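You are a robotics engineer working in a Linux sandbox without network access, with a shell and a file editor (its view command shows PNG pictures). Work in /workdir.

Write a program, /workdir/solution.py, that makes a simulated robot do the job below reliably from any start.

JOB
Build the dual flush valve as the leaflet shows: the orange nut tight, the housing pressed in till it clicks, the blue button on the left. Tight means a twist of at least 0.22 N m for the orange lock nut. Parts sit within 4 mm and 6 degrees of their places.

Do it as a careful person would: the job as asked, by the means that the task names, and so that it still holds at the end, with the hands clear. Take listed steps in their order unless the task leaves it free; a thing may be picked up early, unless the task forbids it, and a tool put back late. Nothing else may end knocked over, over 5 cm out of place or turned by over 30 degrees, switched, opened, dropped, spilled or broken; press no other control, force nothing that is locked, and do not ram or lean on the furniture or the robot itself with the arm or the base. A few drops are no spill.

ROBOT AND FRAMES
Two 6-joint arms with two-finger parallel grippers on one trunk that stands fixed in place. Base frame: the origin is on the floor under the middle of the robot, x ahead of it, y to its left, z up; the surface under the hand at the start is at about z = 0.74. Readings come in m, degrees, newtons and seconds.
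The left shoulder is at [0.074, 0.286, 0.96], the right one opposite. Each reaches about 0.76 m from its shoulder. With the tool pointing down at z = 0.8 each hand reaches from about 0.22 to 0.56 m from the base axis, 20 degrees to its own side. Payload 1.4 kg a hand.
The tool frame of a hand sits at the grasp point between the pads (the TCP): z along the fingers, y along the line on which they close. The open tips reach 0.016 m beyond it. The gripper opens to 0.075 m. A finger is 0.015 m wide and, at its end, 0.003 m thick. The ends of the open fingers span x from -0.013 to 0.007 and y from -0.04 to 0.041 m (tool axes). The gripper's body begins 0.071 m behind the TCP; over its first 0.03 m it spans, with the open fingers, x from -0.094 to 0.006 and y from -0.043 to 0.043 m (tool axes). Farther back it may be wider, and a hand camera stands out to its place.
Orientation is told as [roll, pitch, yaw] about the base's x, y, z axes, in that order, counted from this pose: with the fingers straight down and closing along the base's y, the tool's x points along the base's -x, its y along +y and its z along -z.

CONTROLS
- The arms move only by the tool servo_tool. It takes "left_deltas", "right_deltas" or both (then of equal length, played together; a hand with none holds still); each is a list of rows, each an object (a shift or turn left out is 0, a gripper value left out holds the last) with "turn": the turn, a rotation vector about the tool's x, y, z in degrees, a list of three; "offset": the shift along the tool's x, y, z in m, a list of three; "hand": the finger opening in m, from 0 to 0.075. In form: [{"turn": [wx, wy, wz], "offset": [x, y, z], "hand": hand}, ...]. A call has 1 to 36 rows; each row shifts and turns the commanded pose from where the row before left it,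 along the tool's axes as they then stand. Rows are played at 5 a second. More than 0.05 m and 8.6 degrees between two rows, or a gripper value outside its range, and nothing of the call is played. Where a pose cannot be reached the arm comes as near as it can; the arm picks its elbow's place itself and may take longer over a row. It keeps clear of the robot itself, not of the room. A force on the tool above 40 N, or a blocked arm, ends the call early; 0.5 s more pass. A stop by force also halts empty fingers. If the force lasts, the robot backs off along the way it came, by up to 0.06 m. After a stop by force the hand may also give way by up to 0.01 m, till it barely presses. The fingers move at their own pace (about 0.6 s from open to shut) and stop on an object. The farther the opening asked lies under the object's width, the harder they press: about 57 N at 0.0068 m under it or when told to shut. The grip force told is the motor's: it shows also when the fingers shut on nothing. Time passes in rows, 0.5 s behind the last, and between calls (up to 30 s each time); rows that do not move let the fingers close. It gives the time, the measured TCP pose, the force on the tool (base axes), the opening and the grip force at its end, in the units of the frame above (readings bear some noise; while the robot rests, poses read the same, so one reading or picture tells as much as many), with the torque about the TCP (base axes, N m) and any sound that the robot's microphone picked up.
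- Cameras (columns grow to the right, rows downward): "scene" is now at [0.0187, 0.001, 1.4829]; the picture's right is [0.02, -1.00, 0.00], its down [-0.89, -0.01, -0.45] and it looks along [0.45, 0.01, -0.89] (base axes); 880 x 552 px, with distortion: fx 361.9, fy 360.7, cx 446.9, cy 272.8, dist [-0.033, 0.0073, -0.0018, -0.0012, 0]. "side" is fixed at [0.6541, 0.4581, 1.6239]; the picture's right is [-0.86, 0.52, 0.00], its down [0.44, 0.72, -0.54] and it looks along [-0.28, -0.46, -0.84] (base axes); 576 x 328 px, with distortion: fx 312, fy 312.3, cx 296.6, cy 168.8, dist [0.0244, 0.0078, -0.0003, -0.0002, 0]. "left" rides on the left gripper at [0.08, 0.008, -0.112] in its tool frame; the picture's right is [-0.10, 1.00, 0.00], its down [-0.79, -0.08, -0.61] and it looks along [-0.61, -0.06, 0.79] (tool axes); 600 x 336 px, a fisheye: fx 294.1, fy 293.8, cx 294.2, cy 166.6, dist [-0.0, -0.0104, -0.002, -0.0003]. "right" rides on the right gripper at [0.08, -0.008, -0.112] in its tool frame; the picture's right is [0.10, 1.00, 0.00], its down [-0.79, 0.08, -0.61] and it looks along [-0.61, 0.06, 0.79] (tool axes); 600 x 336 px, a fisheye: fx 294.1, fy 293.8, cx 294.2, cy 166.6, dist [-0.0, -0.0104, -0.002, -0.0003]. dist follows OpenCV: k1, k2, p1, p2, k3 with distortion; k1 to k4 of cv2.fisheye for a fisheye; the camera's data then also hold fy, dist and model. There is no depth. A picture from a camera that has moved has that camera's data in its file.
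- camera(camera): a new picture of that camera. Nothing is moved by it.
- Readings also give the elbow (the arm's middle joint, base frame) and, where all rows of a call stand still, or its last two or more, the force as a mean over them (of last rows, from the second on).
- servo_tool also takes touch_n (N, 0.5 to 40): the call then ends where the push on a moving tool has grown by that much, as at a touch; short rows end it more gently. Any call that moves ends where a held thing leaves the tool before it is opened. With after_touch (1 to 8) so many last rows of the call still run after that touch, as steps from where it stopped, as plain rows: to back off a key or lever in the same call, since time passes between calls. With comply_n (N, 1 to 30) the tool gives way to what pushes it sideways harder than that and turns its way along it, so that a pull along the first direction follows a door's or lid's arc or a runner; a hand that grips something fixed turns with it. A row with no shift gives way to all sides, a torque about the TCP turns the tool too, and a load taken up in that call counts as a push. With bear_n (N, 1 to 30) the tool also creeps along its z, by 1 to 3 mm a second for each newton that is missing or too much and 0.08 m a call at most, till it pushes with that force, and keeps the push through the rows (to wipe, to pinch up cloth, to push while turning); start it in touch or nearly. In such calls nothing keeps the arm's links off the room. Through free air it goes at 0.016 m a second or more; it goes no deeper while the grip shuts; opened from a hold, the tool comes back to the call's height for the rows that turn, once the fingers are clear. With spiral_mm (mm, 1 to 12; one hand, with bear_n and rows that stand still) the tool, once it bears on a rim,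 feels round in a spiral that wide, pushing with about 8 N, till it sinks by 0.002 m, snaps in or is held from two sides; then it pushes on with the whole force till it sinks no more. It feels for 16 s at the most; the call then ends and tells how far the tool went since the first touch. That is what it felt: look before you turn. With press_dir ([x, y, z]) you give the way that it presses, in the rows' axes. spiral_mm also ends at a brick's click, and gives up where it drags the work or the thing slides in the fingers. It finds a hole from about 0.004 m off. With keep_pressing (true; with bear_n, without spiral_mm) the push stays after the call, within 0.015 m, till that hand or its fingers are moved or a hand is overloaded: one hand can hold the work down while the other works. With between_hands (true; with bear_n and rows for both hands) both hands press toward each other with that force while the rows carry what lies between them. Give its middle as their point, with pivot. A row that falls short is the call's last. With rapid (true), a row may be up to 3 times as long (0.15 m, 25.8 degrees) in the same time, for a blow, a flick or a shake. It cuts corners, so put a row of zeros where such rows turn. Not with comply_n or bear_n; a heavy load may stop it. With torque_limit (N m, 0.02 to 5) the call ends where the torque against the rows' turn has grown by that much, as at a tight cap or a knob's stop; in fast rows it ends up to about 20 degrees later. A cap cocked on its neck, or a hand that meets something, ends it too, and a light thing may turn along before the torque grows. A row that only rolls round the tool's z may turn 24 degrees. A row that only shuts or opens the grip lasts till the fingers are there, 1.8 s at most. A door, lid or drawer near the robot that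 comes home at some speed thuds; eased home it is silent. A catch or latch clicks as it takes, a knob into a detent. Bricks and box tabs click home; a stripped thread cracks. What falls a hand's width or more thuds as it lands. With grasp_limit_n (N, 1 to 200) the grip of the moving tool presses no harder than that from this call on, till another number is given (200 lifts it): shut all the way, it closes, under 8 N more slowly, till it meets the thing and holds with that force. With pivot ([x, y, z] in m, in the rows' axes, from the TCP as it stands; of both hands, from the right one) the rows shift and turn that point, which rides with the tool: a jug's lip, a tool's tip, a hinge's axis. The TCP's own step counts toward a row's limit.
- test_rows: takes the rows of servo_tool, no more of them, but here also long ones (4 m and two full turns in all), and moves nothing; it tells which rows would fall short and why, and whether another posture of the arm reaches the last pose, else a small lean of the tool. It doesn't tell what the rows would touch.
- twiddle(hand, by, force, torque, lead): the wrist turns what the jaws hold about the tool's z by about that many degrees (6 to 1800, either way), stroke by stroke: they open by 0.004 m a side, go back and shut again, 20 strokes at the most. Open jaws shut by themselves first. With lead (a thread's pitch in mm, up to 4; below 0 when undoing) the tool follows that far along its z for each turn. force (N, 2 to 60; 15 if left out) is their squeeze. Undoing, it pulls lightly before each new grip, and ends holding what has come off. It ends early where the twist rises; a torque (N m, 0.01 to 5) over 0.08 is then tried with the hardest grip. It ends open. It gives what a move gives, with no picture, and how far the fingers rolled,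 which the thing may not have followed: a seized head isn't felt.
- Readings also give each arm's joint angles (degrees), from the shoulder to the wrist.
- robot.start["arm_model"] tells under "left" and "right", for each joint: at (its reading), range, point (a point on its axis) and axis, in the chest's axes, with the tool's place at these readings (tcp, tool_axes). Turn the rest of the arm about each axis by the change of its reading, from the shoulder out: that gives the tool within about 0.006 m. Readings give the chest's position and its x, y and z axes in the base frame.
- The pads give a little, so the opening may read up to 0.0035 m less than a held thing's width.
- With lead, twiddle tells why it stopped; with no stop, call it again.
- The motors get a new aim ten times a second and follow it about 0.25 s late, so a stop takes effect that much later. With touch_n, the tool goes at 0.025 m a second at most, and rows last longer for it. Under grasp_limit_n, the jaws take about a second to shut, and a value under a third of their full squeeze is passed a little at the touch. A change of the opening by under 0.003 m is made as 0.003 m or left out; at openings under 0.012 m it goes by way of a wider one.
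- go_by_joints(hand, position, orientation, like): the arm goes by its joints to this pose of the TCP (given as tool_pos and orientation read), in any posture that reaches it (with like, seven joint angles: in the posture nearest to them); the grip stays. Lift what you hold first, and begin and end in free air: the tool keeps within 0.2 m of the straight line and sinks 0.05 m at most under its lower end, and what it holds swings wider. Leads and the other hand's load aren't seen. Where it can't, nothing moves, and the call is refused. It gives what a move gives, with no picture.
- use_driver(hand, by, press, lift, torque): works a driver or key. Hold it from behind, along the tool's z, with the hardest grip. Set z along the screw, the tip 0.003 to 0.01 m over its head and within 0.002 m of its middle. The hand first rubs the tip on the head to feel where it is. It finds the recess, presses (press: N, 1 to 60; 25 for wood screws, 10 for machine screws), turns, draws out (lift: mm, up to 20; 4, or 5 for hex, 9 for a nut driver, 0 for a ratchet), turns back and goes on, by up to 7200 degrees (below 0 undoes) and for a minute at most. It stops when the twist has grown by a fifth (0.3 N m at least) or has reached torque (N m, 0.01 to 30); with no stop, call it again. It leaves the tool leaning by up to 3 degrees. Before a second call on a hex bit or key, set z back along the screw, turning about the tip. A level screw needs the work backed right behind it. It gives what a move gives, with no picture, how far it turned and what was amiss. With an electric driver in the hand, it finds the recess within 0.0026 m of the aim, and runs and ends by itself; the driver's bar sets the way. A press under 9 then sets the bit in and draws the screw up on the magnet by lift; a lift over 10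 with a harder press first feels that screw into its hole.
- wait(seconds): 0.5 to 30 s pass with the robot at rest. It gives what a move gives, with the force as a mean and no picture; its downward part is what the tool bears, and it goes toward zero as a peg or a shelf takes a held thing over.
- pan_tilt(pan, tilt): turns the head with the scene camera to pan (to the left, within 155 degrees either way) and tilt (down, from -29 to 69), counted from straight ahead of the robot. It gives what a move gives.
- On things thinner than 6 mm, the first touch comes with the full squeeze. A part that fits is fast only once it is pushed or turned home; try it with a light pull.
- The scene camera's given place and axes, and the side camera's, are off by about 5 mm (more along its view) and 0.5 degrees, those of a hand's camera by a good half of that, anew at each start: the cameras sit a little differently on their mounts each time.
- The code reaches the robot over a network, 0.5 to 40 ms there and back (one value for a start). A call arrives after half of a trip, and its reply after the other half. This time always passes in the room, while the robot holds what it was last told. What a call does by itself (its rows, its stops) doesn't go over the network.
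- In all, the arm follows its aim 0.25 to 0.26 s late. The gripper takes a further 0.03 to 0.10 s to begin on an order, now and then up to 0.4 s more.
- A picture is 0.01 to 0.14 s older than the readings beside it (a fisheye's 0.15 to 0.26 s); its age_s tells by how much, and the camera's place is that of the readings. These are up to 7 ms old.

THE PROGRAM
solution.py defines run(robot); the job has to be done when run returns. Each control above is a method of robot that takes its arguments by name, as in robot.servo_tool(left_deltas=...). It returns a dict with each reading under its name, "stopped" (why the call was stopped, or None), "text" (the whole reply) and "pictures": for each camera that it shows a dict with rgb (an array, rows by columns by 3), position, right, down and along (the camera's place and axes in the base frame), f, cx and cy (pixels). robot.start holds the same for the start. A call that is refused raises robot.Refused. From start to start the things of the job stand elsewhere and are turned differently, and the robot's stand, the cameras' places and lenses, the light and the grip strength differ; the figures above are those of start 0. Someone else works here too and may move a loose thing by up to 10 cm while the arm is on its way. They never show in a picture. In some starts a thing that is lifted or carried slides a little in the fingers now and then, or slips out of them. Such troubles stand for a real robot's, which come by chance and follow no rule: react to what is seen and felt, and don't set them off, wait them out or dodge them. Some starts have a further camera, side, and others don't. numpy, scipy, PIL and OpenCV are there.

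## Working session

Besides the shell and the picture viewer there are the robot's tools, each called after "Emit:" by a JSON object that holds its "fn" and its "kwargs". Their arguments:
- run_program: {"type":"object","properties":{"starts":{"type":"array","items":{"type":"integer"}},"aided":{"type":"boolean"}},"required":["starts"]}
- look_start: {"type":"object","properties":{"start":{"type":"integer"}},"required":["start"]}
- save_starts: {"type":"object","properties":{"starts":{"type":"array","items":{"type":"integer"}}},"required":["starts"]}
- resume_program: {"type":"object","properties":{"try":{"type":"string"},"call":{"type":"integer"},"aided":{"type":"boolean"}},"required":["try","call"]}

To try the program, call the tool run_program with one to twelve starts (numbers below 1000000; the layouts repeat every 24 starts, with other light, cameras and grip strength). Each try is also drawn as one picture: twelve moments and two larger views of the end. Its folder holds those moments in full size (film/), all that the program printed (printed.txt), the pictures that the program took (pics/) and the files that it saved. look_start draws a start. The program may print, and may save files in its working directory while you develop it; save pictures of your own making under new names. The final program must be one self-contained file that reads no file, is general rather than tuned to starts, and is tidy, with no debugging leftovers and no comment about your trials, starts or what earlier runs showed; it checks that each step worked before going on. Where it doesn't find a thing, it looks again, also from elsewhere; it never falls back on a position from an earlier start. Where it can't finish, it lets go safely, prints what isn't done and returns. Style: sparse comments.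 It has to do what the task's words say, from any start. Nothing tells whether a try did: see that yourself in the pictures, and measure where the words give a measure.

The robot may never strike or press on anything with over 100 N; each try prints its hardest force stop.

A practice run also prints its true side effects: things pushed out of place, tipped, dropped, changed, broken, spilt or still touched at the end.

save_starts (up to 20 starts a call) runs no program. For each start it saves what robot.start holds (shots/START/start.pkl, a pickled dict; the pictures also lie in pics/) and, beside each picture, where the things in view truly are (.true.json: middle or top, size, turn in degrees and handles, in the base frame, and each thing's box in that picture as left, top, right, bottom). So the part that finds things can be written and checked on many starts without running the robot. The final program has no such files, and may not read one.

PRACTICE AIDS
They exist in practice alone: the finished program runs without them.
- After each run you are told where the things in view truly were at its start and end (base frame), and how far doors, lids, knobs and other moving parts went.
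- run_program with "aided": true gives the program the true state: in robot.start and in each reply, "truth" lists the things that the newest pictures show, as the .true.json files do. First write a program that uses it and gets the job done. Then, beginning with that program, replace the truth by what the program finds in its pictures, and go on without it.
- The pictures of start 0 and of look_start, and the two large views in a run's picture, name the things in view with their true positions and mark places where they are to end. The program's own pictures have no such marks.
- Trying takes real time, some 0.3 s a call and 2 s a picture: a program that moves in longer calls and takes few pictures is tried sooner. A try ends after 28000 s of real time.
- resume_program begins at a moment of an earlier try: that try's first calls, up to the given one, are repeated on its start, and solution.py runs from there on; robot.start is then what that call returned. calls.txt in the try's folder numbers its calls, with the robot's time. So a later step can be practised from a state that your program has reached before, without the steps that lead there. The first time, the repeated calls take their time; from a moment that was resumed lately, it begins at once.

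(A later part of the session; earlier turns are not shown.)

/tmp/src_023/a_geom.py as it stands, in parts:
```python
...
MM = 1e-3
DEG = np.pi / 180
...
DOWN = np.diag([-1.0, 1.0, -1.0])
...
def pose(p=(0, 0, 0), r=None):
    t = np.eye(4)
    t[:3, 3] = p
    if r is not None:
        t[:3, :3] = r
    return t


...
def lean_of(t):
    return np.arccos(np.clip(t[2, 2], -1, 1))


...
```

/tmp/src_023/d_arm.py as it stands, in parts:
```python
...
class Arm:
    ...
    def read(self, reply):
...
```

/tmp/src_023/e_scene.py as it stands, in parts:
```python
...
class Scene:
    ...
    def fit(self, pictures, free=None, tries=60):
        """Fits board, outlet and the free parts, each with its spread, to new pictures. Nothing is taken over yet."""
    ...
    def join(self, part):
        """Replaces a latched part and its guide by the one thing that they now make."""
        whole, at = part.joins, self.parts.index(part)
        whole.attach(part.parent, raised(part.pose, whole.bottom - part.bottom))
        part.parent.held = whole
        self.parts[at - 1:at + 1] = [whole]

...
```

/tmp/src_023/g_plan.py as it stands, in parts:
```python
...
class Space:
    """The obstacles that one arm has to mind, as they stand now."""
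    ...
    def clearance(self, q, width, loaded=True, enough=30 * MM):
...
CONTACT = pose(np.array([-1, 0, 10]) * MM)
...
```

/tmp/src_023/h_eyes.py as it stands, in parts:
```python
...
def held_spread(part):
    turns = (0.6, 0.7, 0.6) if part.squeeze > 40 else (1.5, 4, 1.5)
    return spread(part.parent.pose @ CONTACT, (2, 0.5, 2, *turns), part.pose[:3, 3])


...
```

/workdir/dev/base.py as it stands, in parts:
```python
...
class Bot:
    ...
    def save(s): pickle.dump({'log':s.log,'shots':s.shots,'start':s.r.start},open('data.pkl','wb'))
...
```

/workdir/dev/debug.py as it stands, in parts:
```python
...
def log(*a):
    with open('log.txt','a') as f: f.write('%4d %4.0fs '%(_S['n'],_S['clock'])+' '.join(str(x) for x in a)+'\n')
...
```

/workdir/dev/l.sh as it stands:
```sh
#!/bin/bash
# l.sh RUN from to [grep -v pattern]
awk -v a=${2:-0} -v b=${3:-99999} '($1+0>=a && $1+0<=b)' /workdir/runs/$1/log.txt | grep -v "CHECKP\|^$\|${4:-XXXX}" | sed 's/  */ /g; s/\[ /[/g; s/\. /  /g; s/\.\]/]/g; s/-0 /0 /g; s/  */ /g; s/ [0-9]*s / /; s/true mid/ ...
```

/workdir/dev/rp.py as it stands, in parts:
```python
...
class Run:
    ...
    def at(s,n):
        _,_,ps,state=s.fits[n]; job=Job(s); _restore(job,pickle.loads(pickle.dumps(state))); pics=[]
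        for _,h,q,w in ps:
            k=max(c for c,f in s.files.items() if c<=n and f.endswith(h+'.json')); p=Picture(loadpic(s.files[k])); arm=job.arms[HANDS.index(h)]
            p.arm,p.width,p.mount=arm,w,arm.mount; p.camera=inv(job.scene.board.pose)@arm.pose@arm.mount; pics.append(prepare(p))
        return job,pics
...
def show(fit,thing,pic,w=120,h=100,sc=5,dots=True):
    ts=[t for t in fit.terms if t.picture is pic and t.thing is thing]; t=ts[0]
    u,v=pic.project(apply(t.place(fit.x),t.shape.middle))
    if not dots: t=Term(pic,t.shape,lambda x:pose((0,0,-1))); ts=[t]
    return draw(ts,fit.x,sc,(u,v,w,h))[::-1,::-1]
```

```bash
cd /workdir && W=140 dev/l.sh 023_start58 150 300 'fit \|RECONS\|settle\|red seal\|REPAIR\|INSTALL\|RECOVER' | awk '!/ g \[/ || /push/' | head -90
```

```text
 150 g [0.5 -1.1 2.3 -0.1 -0.1 -0.2] [0.5 -1.1 54.6 -0.1 0.1 -15.2] F [8.1 -4.5 0.4] push 0
 151 g [-0.2 -0.5 -2.6 0 -0.2 -0.1] [-0.2 -0.5 48.5 -0.2 0 -15.1] F [6.7 -3 1.9] push 3
 152 g [-0.5 0.2 -0.6 0.1 0.1 0.1] [-0.5 0.2 44.4 0.1 -0.1 -14.9] F [3.7 -2.4 6.7] push 3
 155 overflow tube 271/0.58/0.57 [-0.2 -0.3 45.8 0.2 -0.3 -15.1] T [0 -1 86] tilt 0 yaw 90.0 err [-0.1 0.5 -0.2]
 155 PRESS overflow tube 
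 155 DRIVE overflow tube 0.0318 
 156 g [-0.1 -0.9 4.1 0 -0.1 -0.2] [-0.1 -0.9 46.4 -0.1 0 -15.2] F [10.3 -4.5 3.2] push 0
 157 g [0.2 0.4 1.9 0 0 0 ] [0.2 0.4 44.8 0 0 -15 ] F [0 -0.3 7 ] push 3
 158 g [0.2 0.3 3.4 0 0 0 ] [0.2 0.3 44.7 0 0 -15 ] F [0 -0.8 8.7] push 3
 159 g [-0.3 0.5 3.2 0 0.1 0.1] [-0.3 0.5 44.4 0.1 0 -14.9] F [-0.4 -0.7 10.7] push 6
 160 g [-0.5 0.4 3.1 0 0.1 0 ] [-0.5 0.4 44 0.1 0 -15 ] F [1.6 -0.9 13.8] push 9
 161 g [-0.9 0.3 3 0 0.2 0 ] [-0.9 0.3 43.5 0.2 0 -15 ] F [0.2 -0.5 15.4] push 12
 162 g [-0.4 0.1 0.6 0 0.1 0.1] [-0.4 0.1 40.6 0.1 0 -14.9] F [1 -0.7 19 ] push 15
 163 g [-0.4 -0.3 2.1 -0.1 0 0 ] [-0.4 -0.3 39.2 0 0.1 -15 ] F [0.8 0.7 19.2] push 15
 164 g [-0.1 -0.1 2.4 -0.1 0 0.1] [-0.1 -0.1 38.2 0 0.1 -14.9] F [-0.3 -0.4 18.1] push 15
 165 g [-0.6 0 -3.5 0 0.2 0.1] [-0.6 0 31.1 0.2 0 -14.9] F [0 0.9 19.3] push 18
 168 overflow tube 139/0.28/0.25 [3.2 -3.5 33.8 -2 2.3 -15 ] T [0 0 86] tilt 0 yaw 90.0 err [1.8 -1.9 -12.3]
 168 DRIVE overflow tube 0.0318 
 169 g [2.6 -3.2 3.3 -0.6 -0.5 -0.2] [2.6 -3.2 33.6 -0.5 0.6 -15.2] F [-8.5 4.8 0.7] push 0
 170 g [2.4 -3.1 3 -0.6 -0.5 0.2] [2.4 -3.1 33.1 -0.5 0.6 -14.8] F [3.6 -2.9 7.4] push 3
 171 g [2.1 -2.8 3 -0.4 -0.5 0.1] [2.1 -2.9 32.6 -0.5 0.4 -14.9] F [2.8 -0.7 10.5] push 6
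 172 g [0.8 -1.6 2.5 -0.2 -0.3 0.1] [0.8 -1.6 31.6 -0.3 0.2 -14.9] F [3 -1.6 13.2] push 9
 175 overflow tube 176/0.30/0.28 [0.3 0.5 32.6 0.5 -0.5 -14.7] T [0 0 86] tilt 0 yaw 89.0 err [0.6 0.2 -13.4]
 175 TROUBLE it does not go home
 176 SET_ASIDE overflow tube
 180 overflow tube 146/0.35/0.31 [-125.6 -46.4 38.5 -4.2 6.2 -30 ] T [-130 -40 88] tilt 1 yaw 74.0 err [1.5 -2 -9.9]
 181 DRIVE overflow tube -0.0020 
 182 g [3.2 -2.6 1.6 -0.4 -0.6 0.3] [-126.9 -42.8 2 -0.6 0.4 -29.8] F [-2.8 4.8 0.3] push 0
 183 g [-0.4 0.4 -0.7 0 -0.2 0 ] [-130.5 -39.8 -2.2 -0.2 0 -30.1] F [1.6 0.7 2.5] push 0
 184 LET_GO overflow tube 0.0800
 185 fingers left 38.0 -> 38.0 0.0
 186 FETCH overflow tube
 186 PICK overflow tube left [[0.33 0.04 0.81] az -45 t 10] 0.0200
 188 overflow tube 171/0.68/0.68 [-133.2 -34.5 -0.1 0 0 -30 ] T [-133 -35 40] tilt 0 yaw 74.0 err [-0.2 0.5 -0.1]
 190 overflow tube 171/0.61/0.61 [-133.4 -34.4 -0.2 0 0 -30 ] T [-133 -35 40] tilt 0 yaw 74.0 err [-0.4 0.6 -0.2]
 192 overflow tube 171/0.55/0.54 [-133.5 -34.4 -0.1 0 0 -30 ] T [-133 -35 40] tilt 0 yaw 74.0 err [-0.5 0.6 -0.1]
 194 fingers left 0.0 -> 19.1 26.3
 196 overflow tube 150/0.52/0.48 [-133 -33.7 111 -0.3 0.5 -29.9] T [-133 -34 150] tilt 0 yaw 74.0 err [-0.3 0.7 1 ]
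 196 INSERT overflow tube
 196 PRESENT overflow tube
 197 OBSERVE overflow tube 
 198 THREAD overflow tube 0.0700 0.0458
 198 ALIGN overflow tube 0.0700
 200 overflow tube 269/0.52/0.51 [2.4 1 106.2 -0.5 0.1 -14.7] T [2 1 146] tilt 0 yaw 89.0 err [0 0 0.2]
 203 overflow tube 269/0.54/0.52 [1.8 1.1 87.7 0 -0.2 -14.7] T [2 1 128] tilt 0 yaw 89.0 err [-0.2 -0.1 -0.3]
 212 overflow tube 266/0.58/0.57 [0.7 0 72.2 0.5 -0.2 -15.6] T [1 0 112] tilt 1 yaw 88.0 err [0 -0.2 0.2]
 220 overflow tube 267/0.55/0.54 [0.8 -0.3 76 -0.1 0 -16 ] T [1 -1 116] tilt 0 yaw 88.0 err [-0.3 0.7 0 ]
 220 aligned [0.8 -0.3 6 0 -0.1 -1 ]
 220 PLUNGE overflow tube 0.0700
 221 plunged [-1.3 0.6 67.5 0.9 -0.6 -16.6] F [-3.2 2.6 1.8]
 221 DRIVE overflow tube 0.0458 
 222 g [-0.1 0 -0.4 0.1 0.2 0 ] [-0.1 0 63.5 0.2 -0.1 -15 ] F [9.9 -5.7 0.5] push 0
 223 g [-0.1 0.4 -0.2 0.2 0.1 0.1] [-0.1 0.4 59.9 0.1 -0.2 -14.9] F [10.3 -5 0.6] push 0
 224 g [0.1 0.2 0.6 0.1 0 0.1] [0.1 0.2 57 0 -0.1 -14.9] F [8.8 -3.8 0.5] push 0
 225 g [0.5 -0.2 1.2 0 -0.2 0.1] [0.5 -0.2 54.7 -0.2 0 -14.9] F [9.3 -4.2 0.4] push 0
 226 g [-0.5 0.5 -0.7 0.1 0 0.1] [-0.5 0.5 50.5 0 -0.1 -14.9] F [0.8 -0.8 2.3] push 0
 227 g [-0.8 0.2 0.3 0.1 0 0 ] [-0.8 0.2 47.3 0 -0.1 -15 ] F [0.3 1.2 1.5] push 0
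 228 g [-0.1 0.8 2.2 0.1 0 0.1] [-0.1 0.8 46 0 -0.1 -14.9] F [1.2 -0.5 5.9] push 0
 231 overflow tube 265/0.57/0.55 [-0.3 -0.1 45.8 -0.3 0.2 -15.1] T [0 0 86] tilt 0 yaw 88.0 err [-0.5 0 -0.2]
 231 PRESS overflow tube 
 231 DRIVE overflow tube 0.0318 
 232 g [-0.2 -0.6 3.4 -0.2 -0.2 -0.1] [-0.2 -0.6 45.7 -0.2 0.2 -15.1] F [-8.7 5.3 0.8] push 0
 233 g [-0.2 -0.4 3.1 -0.1 -0.1 -0.1] [-0.2 -0.4 45.3 -0.1 0.1 -15.1] F [-7.4 4.1 3.3] push 3
 234 g [-0.2 -0.2 3 -0.1 0 -0.1] [-0.2 -0.2 44.8 0 0.1 -15.1] F [-5.7 2.6 6.5] push 6
 235 g [-0.7 -0.1 2.9 -0.1 0 0 ] [-0.7 -0.1 44.2 0 0.1 -15 ] F [3.3 -1.7 14.8] push 9
 236 g [-0.8 0.3 2.8 0 0 0 ] [-0.8 0.3 43.5 0 0 -15 ] F [-2.6 1.5 16 ] push 12
 237 g [-0.8 0.6 0.6 0.1 0.2 0.3] [-0.8 0.6 40.6 0.2 -0.1 -14.7] F [-4.3 1.5 17.4] push 15
 238 g [-1 0.4 -0.3 0 0.1 0.2] [-1 0.4 36.8 0.1 0 -14.8] F [-0.3 -1 18.1] push 15
 239 g [-1.3 0.5 0.8 0.1 0.3 0.2] [-1.3 0.5 34.1 0.3 -0.1 -14.8] F [-3.9 2 17.5] push 15
 240 g [-1.3 0.4 0.2 0.1 0.2 0.2] [-1.3 0.4 30.8 0.2 -0.1 -14.8] F [1.2 -0.7 18.8] push 15
 243 overflow tube 155/0.29/0.26 [4.1 -3.3 34.5 -5.9 4 -14.8] T [0 0 86] tilt 0 yaw 87.0 err [0 -0.5 -11.8]
 243 DRIVE overflow tube 0.0318 
 244 g [-0.2 -1.8 3.9 -0.5 -0.2 0 ] [-0.2 -1.8 34.9 -0.2 0.5 -15 ] F [-11.1 7.5 -0.4] push 0
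 245 g [-0.5 -1.7 3.1 -0.3 0 0 ] [-0.5 -1.7 34.5 0 0.3 -15 ] F [-10.2 6 2.2] push 3
 246 g [-1.7 -0.5 2.3 -0.1 0.2 0 ] [-1.7 -0.5 33.3 0.2 0.1 -15 ] F [-1.2 1.4 9.9] push 6
 247 g [-2.5 0.1 2.6 0 0.4 0 ] [-2.5 0.1 32.4 0.4 0 -15 ] F [1.5 -0.5 14.4] push 9
 248 g [-2.6 0.4 2.9 0.1 0.5 0 ] [-2.6 0.5 31.8 0.5 -0.1 -15 ] F [-2 1.4 16.1] push 12
 251 overflow tube 153/0.39/0.37 [2.5 -1 33.3 -3.7 2.5 -14.9] T [0 0 86] tilt 0 yaw 82.0 err [-0.1 0.7 -12.8]
 251 TROUBLE it does not go home
 252 SET_ASIDE overflow tube
 256 overflow tube 137/0.31/0.29 [-126.7 -42.5 34.3 -1.9 1.9 -30.2] T [-128 -41 86] tilt 5 yaw 66.0 err [0 -0.2 -11.7]
 257 DRIVE overflow tube -0.0020 
 258 g [0.1 0.2 -0.3 0 0 -0.2] [-130.1 -39.9 -0.4 0 0 -30.3] F [0.5 0.6 2.3] push 0
 259 g [-0.5 0.6 -0.7 0.1 0.1 -0.2] [-130.7 -39.5 -4.6 0.1 -0.1 -30.3] F [-0.1 0.5 1.8] push 0
 260 LET_GO overflow tube 0.0800
 261 fingers left 38.0 -> 37.6 0.1
 262 FETCH overflow tube
 262 PICK overflow tube right [[0.33 0.04 0.81] az 45 t 30] 0.0200
 266 overflow tube 161/0.60/0.60 [-133.6 -36.4 0 0 0 -30.2] T [-132 -36 40] tilt 0 yaw 67.0 err [-1.6 -0.4 0 ]
 268 overflow tube 171/0.58/0.58 [-133.5 -36.2 -0.1 0 0 -30.2] T [-132 -36 40] tilt 0 yaw 67.0 err [-1.5 -0.2 -0.1]
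```

```bash
cd /workdir && ctx(){ n=$(grep "TROUBLE $2" runs/023_start$1/log.txt | sed -n "${5:-1}p" | awk '{print $1}'); echo "== $1 $2 @$n"; W=135 dev/l.sh 023_start$1 $((n-$3)) $n "fit \|RECONS\|REPAIR\|INSTALL\|RECOVER\|DRIVE\|$4"; }; ctx 51 "it does not go home" 14 " g \[\|seal" | tail -4; ctx 66 "it does not go home" 14 " g \[\|seal" | tail -4; ctx 51 "it does not go in" 70 " g \[\|settle\|with hous"; ctx 52 "it does not go in" 70 " g \[\|settle\|with hous" | tail -22
```

```text
 173 g [-0.5 0 3 0 0 0.1] [-0.5 0 32.3 0 0 30.1] F [1 1.2 16.6] push 12
 174 g [-0.4 -0.4 3.1 -0.1 0 0.1] [-0.4 -0.4 31.9 0 0.1 30.1] F [0.4 -0.6 19.3] push 15
 177 overflow tube 148/0.23/0.21 [0.7 2 32.1 -1.1 -1.7 30 ] T [0 1 86] tilt 0 yaw -168.0 err [0 -0.2 -13.9]
 177 TROUBLE it does not go home
 221 g [-1.6 -0.2 2.1 -0.2 0.1 -0.1] [-1.6 -0.2 32.6 0.1 0.2 -30.1] F [-0.5 -0.9 22.5] push 18
 222 g [-1.5 -0.1 2.1 -0.1 0.2 -0.1] [-1.5 -0.1 31.2 0.2 0.1 -30.1] F [-2.9 0.7 20.9] push 18
 225 overflow tube 161/0.32/0.29 [1.2 -0.7 35.4 -2.3 0.9 -30 ] T [0 0 86] tilt 0 yaw -86.0 err [-0.4 0 -10.7]
 225 TROUBLE it does not go home
== 51 it does not go in @1295
1225 g [2.2 2.1 4.6 0.7 -0.6 0.3] [2.2 16.2 142 -0.6 -0.8 90.2] F [9.1 5 3.7] push 0
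1226 g [1.7 1.4 1.6 0.5 -0.5 0.2] [1.7 15.5 140.1 -0.5 -0.5 90.1] F [0.9 -0.8 8.4] push 3
1227 g [1.3 1 3.5 0.4 -0.4 0.1] [1.3 15.1 140.1 -0.4 -0.4 90 ] F [-3.9 -2.6 5.8] push 3
1228 g [1.3 0.2 3 0.1 -0.5 0.2] [1.3 14.3 139.6 -0.5 -0.1 90.1] F [-3.8 -2.6 7.6] push 6
1231 blue button 54/0.59/0.40 [1.7 15.1 141 -0.7 -0.7 90.1] T [2 14 164] tilt 1 yaw -179.0 err [-0.6 0.8 0.9]
1232 g [-0.9 -0.6 -1.1 0 0.4 -0.2] [-0.6 13.7 148.9 0.4 0 89.6] F [-9.3 -6.9 -3.6]
1232 ALIGN blue button 0.1420
1234 blue button 108/0.54/0.42 [-0.5 13 148.6 0.5 0.7 89.7] T [-1 13 172] tilt 2 yaw -180.0 err [0.7 0.3 0.5]
1242 blue button 102/0.48/0.33 [0.7 15 146.2 0 0.1 92.9] T [1 14 170] tilt 1 yaw -176.0 err [-0.3 1 0.1]
1242 aligned [0.1 0.5 4.2 -0.1 0 3.4]
1242 PLUNGE blue button 0.1420
1244 plunged [0.9 15.7 140.9 0.6 0.5 92.6] F [-6.3 -5.2 1.2]
1245 g [1.8 1.7 4.4 0.7 -0.7 0 ] [1.8 15.8 141.7 -0.7 -0.7 89.5] F [8.7 5.7 4.1] push 0
1246 g [1.7 1.5 2.2 0.4 -0.6 0 ] [1.7 15.6 140.4 -0.6 -0.4 89.5] F [-4 -3.8 2.5] push 3
1247 g [2.2 1.6 3.4 0.4 -0.6 0 ] [2.2 15.8 140.3 -0.6 -0.4 89.5] F [-8.8 -5.9 1.9] push 3
1248 g [2.3 0.8 2.6 0.2 -0.6 0 ] [2.3 14.9 139.4 -0.6 -0.2 89.5] F [-2.1 -1 9 ] push 6
1251 blue button 59/0.57/0.39 [1.9 16.2 140.9 -0.6 -1.1 89.6] T [2 15 164] tilt 1 yaw -180.0 err [-0.3 0.7 0.8]
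1252 g [-0.5 -0.1 0.2 0.3 0 -0.2] [0 14.4 150.2 0 -0.3 89.6] F [-8.8 -6.8 -4 ]
1252 ALIGN blue button 0.1420
1254 blue button 112/0.57/0.43 [0.5 13.4 149.9 -0.3 0.6 89.7] T [0 13 174] tilt 2 yaw -180.0 err [0.3 0.6 -0.2]
1257 blue button 102/0.47/0.34 [-0.2 14.5 146.5 0.3 0.4 90.7] T [0 14 170] tilt 2 yaw -179.0 err [0 0.6 0.4]
1257 aligned [0.4 0 4.5 -0.4 0.4 1 ]
1257 PLUNGE blue button 0.1420
1259 plunged [1.2 15.9 140.9 0.7 0.7 90.8] F [-8.2 -6.5 -1.8]
1260 g [1 2 4.7 0.7 -0.7 0.2] [1 16.1 142.1 -0.6 -0.8 89.9] F [8.5 5.4 3.2] push 0
1261 g [2.3 0.7 1.7 0.3 -0.5 -0.1] [2.3 14.9 140.3 -0.5 -0.3 89.6] F [-8.5 -7.3 1.6] push 3
1262 g [1.7 0.6 3.1 0.2 -0.4 0 ] [1.7 14.7 139.9 -0.4 -0.2 89.6] F [2.1 1.2 9.9] push 3
1263 g [3.8 2.3 3.1 0.4 -0.9 -0.1] [3.8 16.4 139.5 -0.9 -0.4 89.6] F [3 1.7 13.1] push 6
1266 blue button 51/0.58/0.40 [3.7 17.9 140.6 -1 -1.2 89.8] T [3 17 165] tilt 1 yaw -180.0 err [0.3 0.4 -0.5]
1267 g [-1.1 -0.6 -1.1 -0.1 0.3 0.1] [0.7 15.3 148.9 0.3 0.1 89.3] F [-9.3 -7.3 -4.1]
1267 ALIGN blue button 0.1420
1269 blue button 110/0.56/0.43 [1.1 13.9 149.1 0.2 1.3 89.4] T [1 14 173] tilt 2 yaw 180.0 err [0.2 0.4 0 ]
1277 blue button 99/0.47/0.36 [-0.1 14.1 145.5 1 0.9 88.6] T [0 14 169] tilt 3 yaw 179.0 err [0.3 0.5 0.4]
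1285 blue button 100/0.46/0.37 [0.9 13.7 145.7 1 0.8 88.3] T [1 13 170] tilt 3 yaw 179.0 err [0.3 1 -0.4]
1285 aligned [0.9 0.2 3.7 -0.8 1 -1.8]
1285 PLUNGE blue button 0.1420
1287 plunged [0.9 14.7 140.8 1.5 1 88.3] F [-9.8 -7.1 -0.8]
1288 g [2.1 1.5 4.5 0.5 -0.5 -0.4] [2.1 15.6 141.8 -0.5 -0.5 89.7] F [8.1 6.5 3.2] push 0
1289 g [1.4 1.2 2 0.3 -0.3 0 ] [1.4 15.4 140.4 -0.3 -0.3 90.1] F [0.7 0.4 7.2] push 3
1290 g [1.5 1.7 3.3 0.4 -0.4 0.2] [1.5 15.8 140.2 -0.4 -0.4 90.2] F [-2.5 -2 4.9] push 3
1291 g [3.9 3.1 2.9 0.6 -0.8 0.1] [3.9 17.2 139.6 -0.8 -0.6 90.2] F [1.5 0.7 11.8] push 6
1294 blue button 58/0.55/0.36 [4.2 18 141.2 -1.1 -1 90.3] T [3 17 165] tilt 1 yaw -179.0 err [0.8 0.6 0.1]
1295 g [-1.7 -0.8 -1.5 0 0.1 -0.2] [0.5 15 148.5 0.1 0 90.7] F [-8.6 -7.1 -2.8]
1295 TROUBLE it does not go in
1295 RELEASE blue button
 977 PLUNGE green button 0.1420
 979 plunged [-0.3 -13.1 141 0.6 -0.4 90.4] F [-8.8 -1.1 0.4]
 980 g [2.2 1.6 3.3 0.7 -0.2 -0.1] [2.2 -12.5 140.8 -0.2 -0.7 89.8] F [10.4 -0.7 3 ] push 0
 981 g [2.8 0.8 2.5 0.4 -0.5 -0.2] [2.8 -13.3 139.8 -0.5 -0.4 89.7] F [10 0.2 5 ] push 3
 982 g [2.8 0.2 2.6 0.1 -0.5 -0.1] [2.8 -13.9 139 -0.5 -0.1 89.8] F [2.6 -1.3 6.2] push 6
 985 green button 68/0.47/0.29 [3.1 -11.9 141 -0.6 -0.7 89.7] T [4 -11 165] tilt 3 yaw 89.0 err [-1.2 -1.2 -0.1]
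 986 g [-0.5 -0.4 -0.4 0 0.3 -0.1] [1 -13 149.6 0.3 0 89.4] F [-8.8 -1.4 -1.7]
 986 ALIGN green button 0.1420
 988 green button 104/0.42/0.30 [1.7 -13.3 149.5 0.3 -0.8 89 ] T [2 -13 173] tilt 3 yaw 89.0 err [-0.1 -0.6 0.4]
 992 green button 98/0.41/0.28 [0.9 -15.3 147.2 1.1 0.3 88.1] T [2 -14 171] tilt 2 yaw 88.0 err [-0.6 -1.2 0.1]
 999 green button 113/0.34/0.22 [0.9 -15 147.7 0.7 0.2 88.4] T [2 -14 172] tilt 2 yaw 88.0 err [-0.9 -0.9 -0.4]
 999 aligned [0.9 -0.2 5.7 -0.2 0.7 -1.6]
 999 PLUNGE green button 0.1420
1001 plunged [0.1 -14.6 140.6 1.6 0.5 88.5] F [-10.4 -1.5 0.1]
1002 g [1.7 4.5 4.2 1.3 -0.3 0.2] [1.7 -9.6 141.3 -0.3 -1.3 90.2] F [11.1 -0.2 2.9] push 0
1003 g [2.1 2.3 2.1 0.6 -0.6 0.4] [2.1 -11.8 139.9 -0.6 -0.6 90.3] F [10.8 0.5 5.1] push 3
1004 g [1.5 2 3.5 0.5 -0.3 0 ] [1.5 -12.1 139.9 -0.3 -0.5 90 ] F [9.2 -0.2 3.7] push 3
1005 g [1.8 0.8 2.9 0.1 -0.7 0.2] [1.8 -13.3 139.3 -0.7 -0.1 90.2] F [3.6 0.2 6.5] push 6
1008 green button 66/0.49/0.32 [2.2 -11.5 141.1 -1.1 -0.1 90.3] T [3 -11 165] tilt 2 yaw 90.0 err [-1.3 -0.6 0 ]
1009 g [-0.3 0.8 3.4 0 -0.4 0.1] [0.7 -11.4 153.4 -0.4 0 91 ] F [-9.5 -0.1 -1.8]
1009 TROUBLE it does not go in
1009 RELEASE green button
```

```bash
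cd /workdir && for p in "51 1295 blue" "52 1009 green"; do set -- $p; W=135 dev/l.sh 023_start$1 $2 $(($2+8)) "fit \|RECONS\|REPAIR\|INSTALL\|RECOVER\| g \[\|with hous" | tail -3;  grep "PICK $3 button" runs/023_start$1/log.txt; done; grep -A14 "TROUBLE it does not go in" runs/023_start68/log.txt | grep "button" | cut -c1-150|tail -3; python - <<'EOF'
exec(open('/workdir/dev/rp.py').read())
ims=[]
for name,n in (('023_start51',1266),('023_start52',1008)):
    R=Run(name); job,pics=R.at(n); arm=[a for a in job.arms if a.held][0]; p=arm.held
    print(name,'contact in part',(inv(p.local)@CONTACT)[:3,3]/MM,'tilt',lean_of(inv(p.local)@pose(r=DOWN))/DEG,'clear',Space(job.scene,arm,False).clearance(arm.q,arm.width,False)/MM)
    f=job.scene.fit(pics,{p:held_spread(p)})
    ims.append(np.hstack([show(f,p,pic,100,80,7,False) for pic in pics]))
Image.fromarray(np.vstack(ims)).save('/tmp/a.png')
EOF
```

```text
1299 FETCH green button
1299 PICK green button right [[0.41 -0.2 0.8 ] az 28 t 20] 0.0230
1303 g [-0.5 -1.2 -3.1 -0.1 0.6 -0.2] F [-0.2 -0.3 3.5]
1151 2062s PICK blue button right [[ 0.52 -0.1   0.8 ] az 48 t 20] 0.0230
1011 g [-0.4 0.5 2.3 0.2 -0.1 0 ] F [-11.4 -1.7 -3.3]
1013 green button 103/0.73/0.73 [1.3 -14.2 130 0 0.2 91.1] T [1 -14 154] tilt 0 yaw 91.0 err [0.3 -0.1 -0.1]
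1013 DONE green button [1.3 -14.2 129.9 0 0.2 91.1] off 0.4 T [1 -14 154] tilt 0 yaw 91.0 err [0.3 -0.1 -0.2] cpu 203 real 3784
 828 1614s PICK green button right [[ 0.61 -0.26  0.8 ] az 10 t 50] 0.0230
1108 2027s        green button 115/0.50/0.46 [  -0.2  -13.9  130.3    1.2    0.6 -179. ] true mid [  1. -14. 154.] tilt 0 yaw 91.0 err [-0.7  0.3  0.2
1108 2027s INSTALL green button 
1108 2027s DONE green button [  -0.2  -13.9  129.8    1.2    0.6 -179. ] off 0.9 true mid [  1. -14. 154.] tilt 0 yaw 91.0 err [-0.7  0.3 -0.3] cpu 20
023_start51 contact in part [-1.55 -0.08 37.98] tilt 18.446577747630975 clear 2.8413523950946984
023_start52 contact in part [-0.74 -0.   37.97] tilt 53.47013402543543 clear 1.7112474244673215
```

View /tmp/a.png

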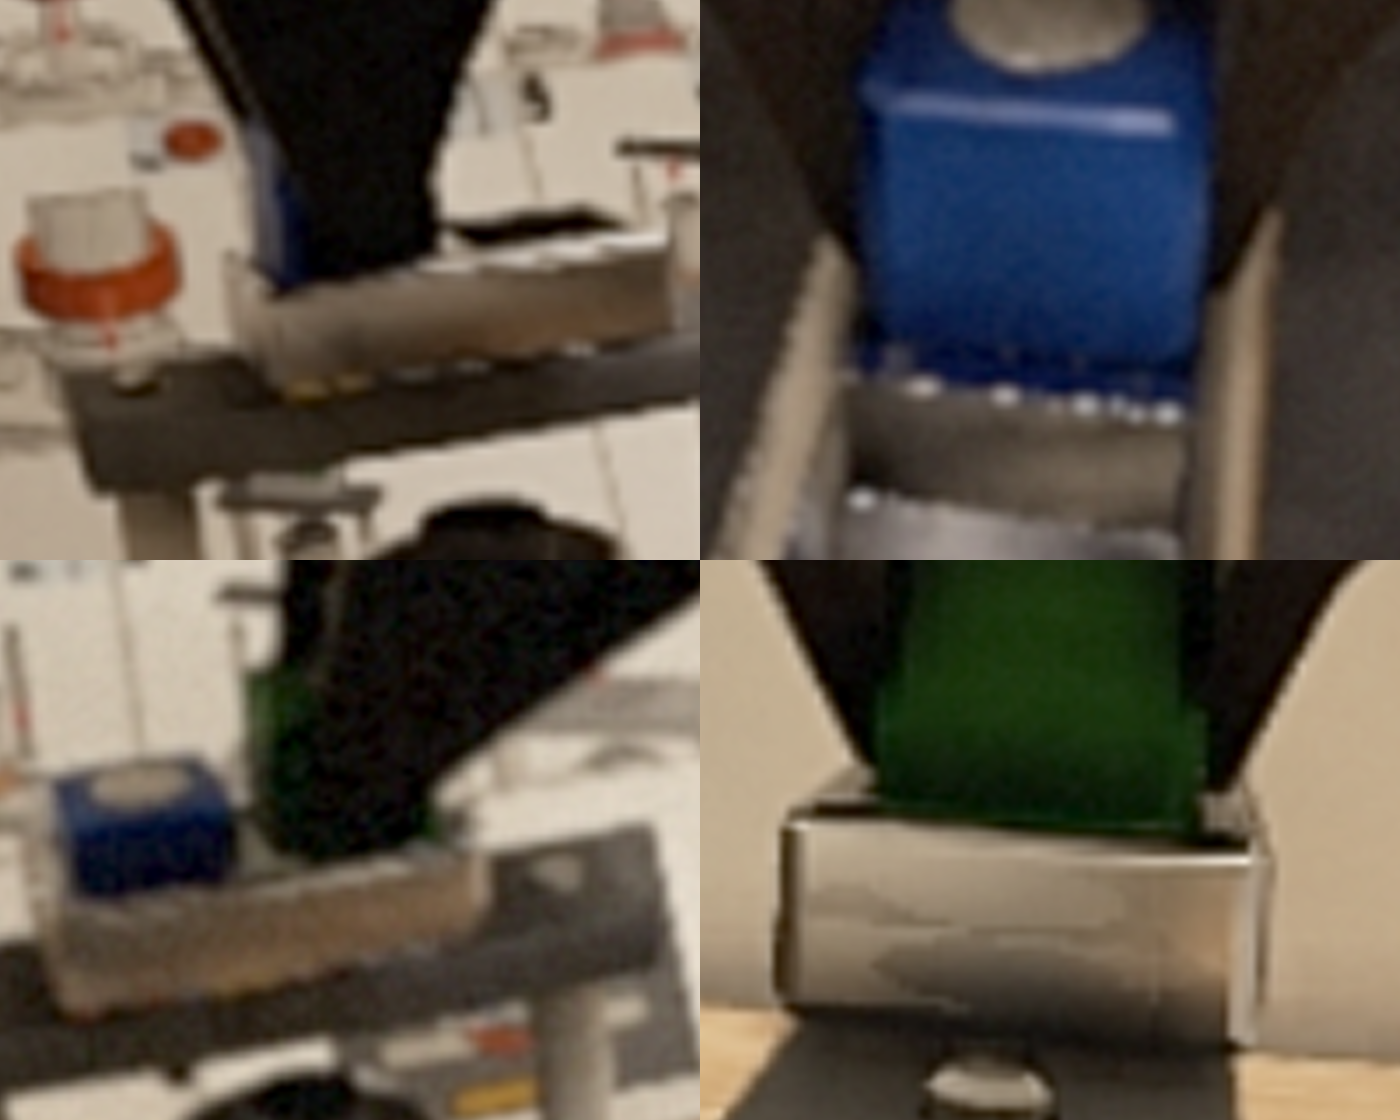

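```bash
cd /workdir && for s in 53 55 58; do a=$(grep "INSERT button housing" runs/023_start$s/log.txt | head -1 | awk '{print $1}'); b=$(grep "INSERT bridge with\|RELEASE bridge with" runs/023_start$s/log.txt | head -1 | awk '{print $1}'); echo "== $s $a $b"; grep "PICK button housing" runs/023_start$s/log.txt | cut -c1-100; W=130 dev/l.sh 023_start$s $a $b "fit \|RECONS" | awk '/aligned/{print prev2; print prev; print; next} /plunged|TROUBLE|PRESS|snap/{print} /button housing [0-9]/{prev2=$0} /bridge [0-9]/{prev=$0}' | head -${N:-26}; done
```

```text
== 53 848 1622
 833 1620s PICK button housing left [[ 0.28 -0.1   0.77] az -96 t 20] 0.0340
1562 2498s PICK button housing right [[0.33 0.04 0.78] az 90 t 50] 0.0340
 892 button housing 343/0.49/0.43 [1.6 -0.4 154.3 -0.6 0.7 179.6] T [2 0 166] tilt 1 yaw -90.0 err [-0.5 -0.3 0.4]
 892 bridge 216/0.64/0.64 [0.2 0 140.6 0 0 0 ] T [0 0 146] tilt 0 yaw -90.0 err [0.2 0 0.1]
 896 aligned [0.4 0 3.8 -1 -0.7 -0.2]
 898 plunged [-0.2 -0.4 150.2 0.1 0.9 179.8] F [-8.9 2.2 0.8]
 947 button housing 343/0.52/0.46 [2.4 -0.1 156.2 0.8 -0.8 -179.4] T [3 0 168] tilt 1 yaw -89.0 err [-0.4 -0.3 0.3]
 947 bridge 224/0.66/0.66 [0.3 -0.1 140.6 0 0 0 ] T [0 0 146] tilt 0 yaw -90.0 err [0.3 -0.1 0.1]
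 949 aligned [0.9 -0.3 5 0.6 0.8 0.4]
 951 plunged [0.9 -1.3 151.5 1.5 -0.4 -179.5] F [-7.5 0.9 0.2]
1029 button housing 344/0.51/0.45 [1.7 0.1 154.8 2.1 -0.7 179.9] T [2 0 167] tilt 2 yaw -90.0 err [0.1 0 -0.1]
1029 bridge 229/0.59/0.59 [-0.2 0 140.6 0 0 0.3] T [0 0 146] tilt 0 yaw -90.0 err [-0.2 0 0.1]
1039 aligned [0.7 0.3 4.7 0.5 2.1 0 ]
1041 plunged [1.1 -2.2 151.5 2.5 -0.2 180 ] F [-9.4 3 1.4]
1125 button housing 342/0.53/0.45 [0.9 -0.3 155 2.1 -0.4 179.2] T [1 -1 167] tilt 2 yaw -91.0 err [0.4 0.6 0.1]
1125 bridge 224/0.62/0.62 [-0.1 0 140.6 0 0 0.1] T [-1 0 146] tilt 0 yaw -90.0 err [0.9 0 0.1]
1135 aligned [0.4 -0.4 3.4 0.5 2.2 -0.9]
1137 plunged [0.9 -0.2 150.2 2.3 -0.6 179.4] F [-1.4 1.1 4.3]
1229 button housing 330/0.55/0.44 [1.8 -0.3 156.5 1.1 1.1 179.4] T [2 0 169] tilt 1 yaw -90.0 err [0 0 -0.4]
1229 bridge 241/0.62/0.62 [-0.1 -0.1 140.6 0 0 0.2] T [0 -1 146] tilt 0 yaw -90.0 err [-0.1 0.9 0.1]
1239 aligned [0.6 -0.3 6.2 -1.6 1.1 -0.8]
1241 plunged [0.3 -1.5 150.2 1.8 1.2 178.9] F [-0.8 0.7 2.4]
1311 button housing 330/0.52/0.42 [2.5 1.5 156.4 1 -1.3 179.6] T [2 1 168] tilt 2 yaw -90.0 err [0.7 0.3 0.5]
1311 bridge 235/0.62/0.62 [-0.1 -0.2 140.6 0 -0.1 0.1] T [0 0 146] tilt 0 yaw -90.0 err [-0.1 -0.2 0.1]
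1314 aligned [0.6 -0.4 5.7 0.7 1.1 -0.4]
1316 plunged [0.4 -0.3 149.8 2 -1.1 179.8] F [-3.6 1.6 2.6]
1388 button housing 332/0.54/0.44 [1.1 -0.5 155.3 2 -0.1 -178.9] T [1 -1 167] tilt 1 yaw -88.0 err [0.6 0.5 0.4]
1388 bridge 221/0.66/0.66 [0.1 -0.1 140.6 0 -0.1 0 ] T [0 -1 146] tilt 0 yaw -90.0 err [0.1 0.9 0.1]
== 55 817 1511
 803 1490s PICK button housing left [[ 0.36 -0.11  0.78] az -22 t 40] 0.0340
1464 2322s PICK button housing left [[0.38 0.05 0.78] az 0 t 20] 0.0600
 865 button housing 340/0.49/0.40 [-0.2 1.1 158.6 0.3 -0.1 0.7] T [-1 0 171] tilt 1 yaw -89.0 err [0.9 1.1 -0.3]
 865 bridge 328/0.44/0.42 [-0.2 -0.1 140.6 0 0 -180 ] T [0 -1 146] tilt 0 yaw -90.0 err [-0.2 0.9 0.1]
 871 aligned [0.7 0 4.2 0.2 0.6 0.7]
 873 plunged [-1 -3.4 151.7 1.5 0.5 0.5] F [-8.4 0.4 0.9]
 963 button housing 342/0.44/0.36 [-1.1 0.9 158 -0.7 1 -1.2] T [-2 0 170] tilt 2 yaw -91.0 err [0.7 1.1 0.1]
 963 bridge 300/0.44/0.44 [0.4 0 140.6 0.1 0.1 179.8] T [1 -1 146] tilt 0 yaw -90.0 err [-0.5 1 0.1]
 973 aligned [1.1 0.1 3.8 -0.8 -0.5 -0.1]
 975 plunged [-0.6 -2.1 152.2 0.3 1.5 -0.5] F [-10.6 0 1.5]
1028 button housing 340/0.46/0.37 [0.2 1.5 157 0.4 -1.6 0 ] T [0 0 169] tilt 1 yaw -90.0 err [0.3 1.2 0.1]
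1028 bridge 282/0.48/0.48 [0.2 0 140.6 0 0.1 179.9] T [0 -1 146] tilt 0 yaw -90.0 err [0.2 1.1 0.1]
1038 aligned [0.3 -0.3 4.8 1.6 0.8 0.5]
1040 plunged [-0.1 -0.5 150.1 1.6 -1.5 0.3] F [-0.1 0 2.3]
1109 button housing 340/0.45/0.36 [-1 1.9 156.4 0.4 -0.3 -0.1] T [-1 1 168] tilt 1 yaw -90.0 err [0.1 0.8 0.5]
1109 bridge 276/0.46/0.44 [0.2 0.1 140.6 0.1 0 179.8] T [1 -1 146] tilt 0 yaw -90.0 err [-0.8 1.1 0.1]
1113 aligned [0.7 0.2 4.4 0.3 0.1 -0.2]
1115 plunged [0.4 1 151.5 0.7 -0.5 -0.3] F [0.7 0.6 4.2]
1176 button housing 340/0.44/0.36 [-0.5 0.1 154.8 0.1 0 -0.6] T [-1 -1 167] tilt 1 yaw -91.0 err [0.6 1.1 -0.1]
1176 bridge 267/0.45/0.45 [0.2 0.1 140.6 0.1 0.1 180 ] T [1 -1 146] tilt 0 yaw -90.0 err [-0.8 1.1 0.1]
1180 aligned [0.4 -0.1 4 0.5 0 -0.2]
1182 plunged [0 0.4 151.2 0.8 -0.8 0.2] F [-4.7 1.7 2 ]
1246 button housing 339/0.44/0.35 [0 0.8 156.5 -0.3 -0.9 -0.2] T [0 -1 168] tilt 1 yaw -90.0 err [0 1.6 0.5]
1246 bridge 276/0.48/0.47 [0.1 0.1 140.6 0.1 0 179.9] T [1 -1 146] tilt 0 yaw -90.0 err [-0.9 1.1 0.1]
1248 aligned [0.9 -0.3 5.2 1 -0.3 0.1]
1250 plunged [0.3 -0.2 149.3 0.8 -1.2 0.4] F [-5.7 0.4 1.3]
1321 button housing 340/0.49/0.40 [-1.3 0.6 158.5 0.3 -0.4 -0.3] T [-1 -1 171] tilt 1 yaw -91.0 err [-0.3 1.5 -0.4]
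1321 bridge 313/0.47/0.44 [-0.1 0.1 140.6 0.1 0.1 179.9] T [1 -1 146] tilt 0 yaw -90.0 err [-1.1 1.1 0.1]
== 58 994 1300
 980 1921s PICK button housing left [[ 0.32 -0.1   0.78] az -98 t 20] 0.0600
1249 2277s PICK button housing right [[0.33 0.03 0.78] az 90 t 40] 0.0340
1012 button housing 351/0.50/0.47 [0.3 0 156.3 -0.8 0 -179.9] T [0 0 168] tilt 1 yaw 90.0 err [0.1 0 0.4]
1012 bridge 287/0.56/0.56 [0 0.1 140.6 0 0 -179.8] T [-1 0 146] tilt 0 yaw 90.0 err [1 0.1 0.1]
1012 aligned [0.3 -0.1 4.8 0 -0.8 0 ]
1013 plunged [1.4 -1 149 -0.4 -0.2 180 ] F [-4.1 4 0.1]
1056 button housing 351/0.48/0.45 [0.6 0 156.7 0.9 -1 -179.6] T [0 0 169] tilt 1 yaw 90.0 err [0.8 -0.2 -0.2]
1056 bridge 286/0.57/0.57 [0 0.1 140.6 0 0 -179.9] T [-1 0 146] tilt 0 yaw 90.0 err [1 0.1 0.1]
1056 aligned [0.6 -0.1 5.2 1 0.9 0.3]
1058 plunged [3.7 -2.2 150.8 0.8 -0.9 -179.6] F [-6.3 4 1.2]
1083 button housing 366/0.51/0.46 [1.2 -0.3 157.2 0.2 -0.7 179.4] T [0 0 169] tilt 1 yaw 89.0 err [1.3 -0.4 0.3]
1083 bridge 294/0.56/0.56 [0.1 0 140.6 0 -0.1 179.8] T [-1 0 146] tilt 0 yaw 90.0 err [1.1 0 0.1]
1083 aligned [0.7 -0.5 5.7 0.7 0.2 -0.4]
1085 plunged [5.3 -2.6 151.3 0 -0.6 179.4] F [-6.8 3.4 0.7]
1099 button housing 369/0.51/0.47 [-0.2 0 155.3 0.5 -0.3 -179.9] T [-1 0 167] tilt 1 yaw 90.0 err [0.9 -0.1 0.4]
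1099 bridge 288/0.57/0.57 [0 -0.1 140.6 0 0 -179.8] T [-1 0 146] tilt 0 yaw 90.0 err [1 -0.1 0.1]
1099 aligned [0.3 -0.3 3.8 0.3 0.5 -0.1]
1101 plunged [-0.8 -0.6 150.3 1.1 -0.6 -179.8] F [-7.1 3.4 1.6]
1134 button housing 352/0.52/0.47 [0.7 -0.4 155.7 0.2 -0.1 -179.5] T [0 0 167] tilt 1 yaw 90.0 err [0.8 -0.4 0.8]
1134 bridge 283/0.56/0.56 [0.3 -0.1 140.6 0 0 -180 ] T [-1 -1 146] tilt 0 yaw 90.0 err [1.3 0.9 0.1]
1134 aligned [0.5 0.2 4.2 0.1 0.2 0.5]
1136 plunged [1.7 -1.5 150.3 0.6 -0.3 -179.6] F [-7.9 4.6 -1.2]
1159 button housing 368/0.51/0.46 [0.7 -0.8 157.6 1.1 -0.5 -179.7] T [0 -1 170] tilt 1 yaw 90.0 err [0.9 0.1 -0.3]
1159 bridge 303/0.56/0.56 [0.5 -0.4 140.6 0 0 179.9] T [0 -1 146] tilt 0 yaw 90.0 err [0.5 0.6 0.1]
1159 aligned [0.2 -0.5 6.1 0.5 1.1 0.5]
1161 plunged [1.1 -0.3 150.6 1.6 -1.2 -179.6] F [-4.7 2.1 1.2]
1180 button housing 370/0.52/0.48 [0.8 -0.4 155.2 0.8 -0.5 -180 ] T [0 -1 167] tilt 1 yaw 90.0 err [0.9 0.5 0.3]
1180 bridge 281/0.57/0.57 [0.5 -0.1 140.6 0 -0.1 179.8] T [0 -1 146] tilt 0 yaw 90.0 err [0.5 0.9 0.1]
```

```bash
cd /workdir && cat > dev/plunges.py <<'EOF'
import sys,glob,re,collections
for d in sorted(glob.glob('/workdir/runs/%s_start*'%sys.argv[1])):
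    c=collections.OrderedDict(); t={}; last=0
    for l in open(d+'/log.txt'):
        m=re.match(r'\s*(\d+)\s+(\d+)s (PLUNGE|DONE) ([a-z ]*?) *[\[0]',l)
        if m and m[3]=='PLUNGE': c[m[4]]=c.get(m[4],0)+1
    print(d[-2:],' '.join('%s %d'%(''.join(w[0] for w in k.split()) if ' ' in k else k[:2],v) for k,v in c.items()))
EOF
python dev/plunges.py 022; python dev/plunges.py 023; W=130 dev/l.sh 023_start55 1038 1052 "fit \|RECONS"; cat dev/t5.py | head -30; ls dev
```

```text
24 rs 1 ot 1 gf 1 bf 1 ca 1 on 1 ll 1 rl 1 br 1 bh 9 bb 2 gb 2
26 rs 1 ot 1 gf 1 bf 1 ca 1 on 1 ll 1 rl 1 br 1 bh 3 bb 2 gb 1
27 rs 1 ot 1 gf 1 bf 1 ca 1 on 1 ll 1 rl 1 br 1 bh 1 bb 2 gb 2
28 rs 1 ot 1 gf 1 bf 1 ca 1 on 1 ll 1 rl 1 br 1
29 rs 1 ot 1 gf 1 bf 1 ca 1 on 1 ll 1 rl 1 br 1 bh 1 bb 2 gb 3
31 rs 1 ot 1 gf 1 bf 1 ca 1 on 1 ll 1 rl 1 br 1 bh 1
37 rs 1 ot 1 gf 1 bf 1 ca 1 on 1 ll 1 rl 1 br 1 bh 10 bb 2
41 rs 1 ot 1 gf 1 bf 1 ca 1 on 1 ll 1 rl 1 br 1
42 rs 1 ot 1 gf 1 bf 1 ca 1 on 1 ll 1 rl 1 br 1 bh 8 bb 2 gb 2
43 rs 1 ot 1 gf 1 bf 1 ca 1 on 1 ll 1 rl 1 br 1 bh 2 bb 2 gb 3
44 rs 2 ot 1 gf 1 bf 1 ca 1 on 1 ll 1 rl 2 br 1 bh 1 bb 3 gb 3
47 rs 1 ot 1 gf 1 bf 1 ca 1 on 1 ll 1 rl 1 br 1 bh 1 bb 2 gb 2
51 rs 1 ot 2 gf 1 bf 1 ca 1 on 1 ll 1 rl 1 br 1 bh 5 bb 6 gb 2
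52 rs 1 ot 1 gf 1 bf 1 ca 1 on 1 ll 1 rl 1 br 1 bh 1 bb 2 gb 6
53 rs 1 ot 1 gf 1 bf 1 ca 1 on 1 ll 1 rl 1 br 1 bh 11 bb 2 gb 2
54 rs 1 ot 1 gf 1 bf 1 ca 1 on 1 ll 1 rl 1 br 1 bh 2 bb 2 gb 2
55 rs 1 ot 1 gf 1 bf 1 ca 1 on 1 ll 1 rl 1 br 1 bh 10 bb 2 gb 2
56 rs 1 ot 1 gf 1 bf 1 ca 1 on 1 ll 1 rl 1 br 1 bh 2
58 rs 1 ot 3 gf 1 bf 1 ca 1 on 1 ll 1 rl 1 br 2 bh 10 bb 3
59 rs 1 ot 1 gf 1 bf 1 ca 1 on 1 ll 1 rl 1 br 1 bh 6 bb 2 gb 2
61 rs 1 ot 1 gf 1 bf 1 ca 1 on 1 ll 1 rl 1 br 2
65 rs 1 ot 1 gf 1 bf 1 ca 1 on 1 ll 1 rl 1 br 1 bh 4 bb 2 gb 2
66 rs 1 ot 2 gf 1 bf 1 ca 1 on 1 ll 1 rl 1 br 1 bh 7 bb 2 gb 2
68 rs 1 ot 1 gf 1 bf 1 ca 1 on 1 ll 1 rl 1 br 1 bh 2 bb 2 gb 6
1038 settle 10 1.1 [-0.3 -0.2 -0.2 1.6 0.8 0.5]
1038 aligned [0.3 -0.3 4.8 1.6 0.8 0.5]
1038 PLUNGE button housing 0.1515
1040 plunged [-0.1 -0.5 150.1 1.6 -1.5 0.3] F [-0.1 0 2.3]
1040 DRIVE button housing 0.1440 
1041 g [1 -1.5 4.8 -0.2 -0.4 0 ] [1.1 -1.5 151.3 -0.4 0.2 -0.1] F [10 -1 2.3] push 0
1042 g [1.2 -0.8 2.2 -0.1 -0.4 -0.2] [1.3 -0.8 150 -0.4 0.1 -0.3] F [-0.7 0.2 5.4] push 3
1043 g [1 -0.8 3.4 -0.1 -0.2 0.2] [1.1 -0.8 149.9 -0.2 0.1 0.1] F [1.1 -1.1 6.3] push 3
1046 button housing 300/0.44/0.36 [-0.6 -2.1 150.9 -0.2 0.4 -0.1] T [-1 -3 163] tilt 2 yaw -90.0 err [0.3 1 0 ]
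1046 bridge 225/0.50/0.50 [0.7 -2.9 140.4 0.5 -0.1 179.9] T [1 -4 147] tilt 1 yaw -90.0 err [-0.2 1.1 -1.1]
1047 g [-1.5 -0.9 -1.3 0 0.2 -0.2] [-0.7 -3.8 158.2 0.2 0 -0.2] F [-11.6 1.2 -2.2]
1047 ALIGN button housing 0.1515
1049 button housing 340/0.48/0.39 [-1.1 -1.3 158.6 0.1 0 0 ] T [-2 -2 171] tilt 1 yaw -90.0 err [0.9 0.8 -0.3]
1049 bridge 314/0.46/0.44 [1.7 0 140.2 0.7 -0.4 -179.4] T [1 -1 146] tilt 0 yaw -90.0 err [0.7 1 -0.3]
"""Identify from the first survey of recorded runs, then plan every part."""
exec(open('/workdir/dev/rp.py').read())
def desc(plan): 
    if plan is None: return 'NONE'
    arm,tool,w=plan; return f"{arm.hand[0]} t{np.arccos(-tool[2,2])/DEG:.0f}"
for name in sys.argv[1:]:
    R=Run(name); L=open(R.d+'/log.txt').read().split('\n')
    end=int([l for l in L if 'search' in l][0].split()[0])
    ns=[n for n in R.fits if n<=end]; pics=[]
    for n in ns: job,p=R.at(n); pics+=[mask_board(x) for x in p]
    sc=job.scene; t0=time.time(); job.identify(pics,None); print(name,len(pics),'%.0fs'%(time.time()-t0))
    for p in sc.parts:
        if not p.parent: print('  ',p.name,'NOT FOUND'); continue
        s=refine(p,p.local,pics,job.known(p))[0]
        plan=plan_setting(sc,p); d=desc(plan)
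        if not plan:
            plan=plan_setting(sc,p,1.0); d+='>'+desc(plan)
        if not plan:
            t1=time.time(); b=list(berths(sc,p)); plan=plan_grasp(sc,p,b,HOVER,1.0,TILTS+ODD_TILTS); d+='>%d berths %.0fs '%(len(b),time.time()-t1)+desc(plan)
        if s<0.4 or 'NONE' in d or 'hous' in p.name or lean_of(p.pose)>.01: print('  ',p.name,'%.2f'%s,rel(job,p),d,flush=True)
        p.attach(sc.outlet,sc.outlet.pose@p.seat)
base.py
build.py
campose.py
ck.py
crop.py
debug.py
debug_old.py
dims.pkl
dry.py
ed.py
err9.pkl
errs.py
exp1.py
exp2.py
exp3.py
fake.py
fit_dims.py
fit_finger.py
fit_housing.py
hs.py
hs2.py
kin0.py
l.sh
lagplot.py
lc.sh
lg.sh
m1.py
m2.py
m3.py
m4.py
m5.py
mont.py
ov.py
picks.py
plot.py
plunges.py
regress.py
regress2.py
regress3.py
replay.py
rp.py
seq.py
seq2.py
st.py
survey.pkl
t1.py
t2.py
t3.py
t5.py
tries.py
vis.py
```

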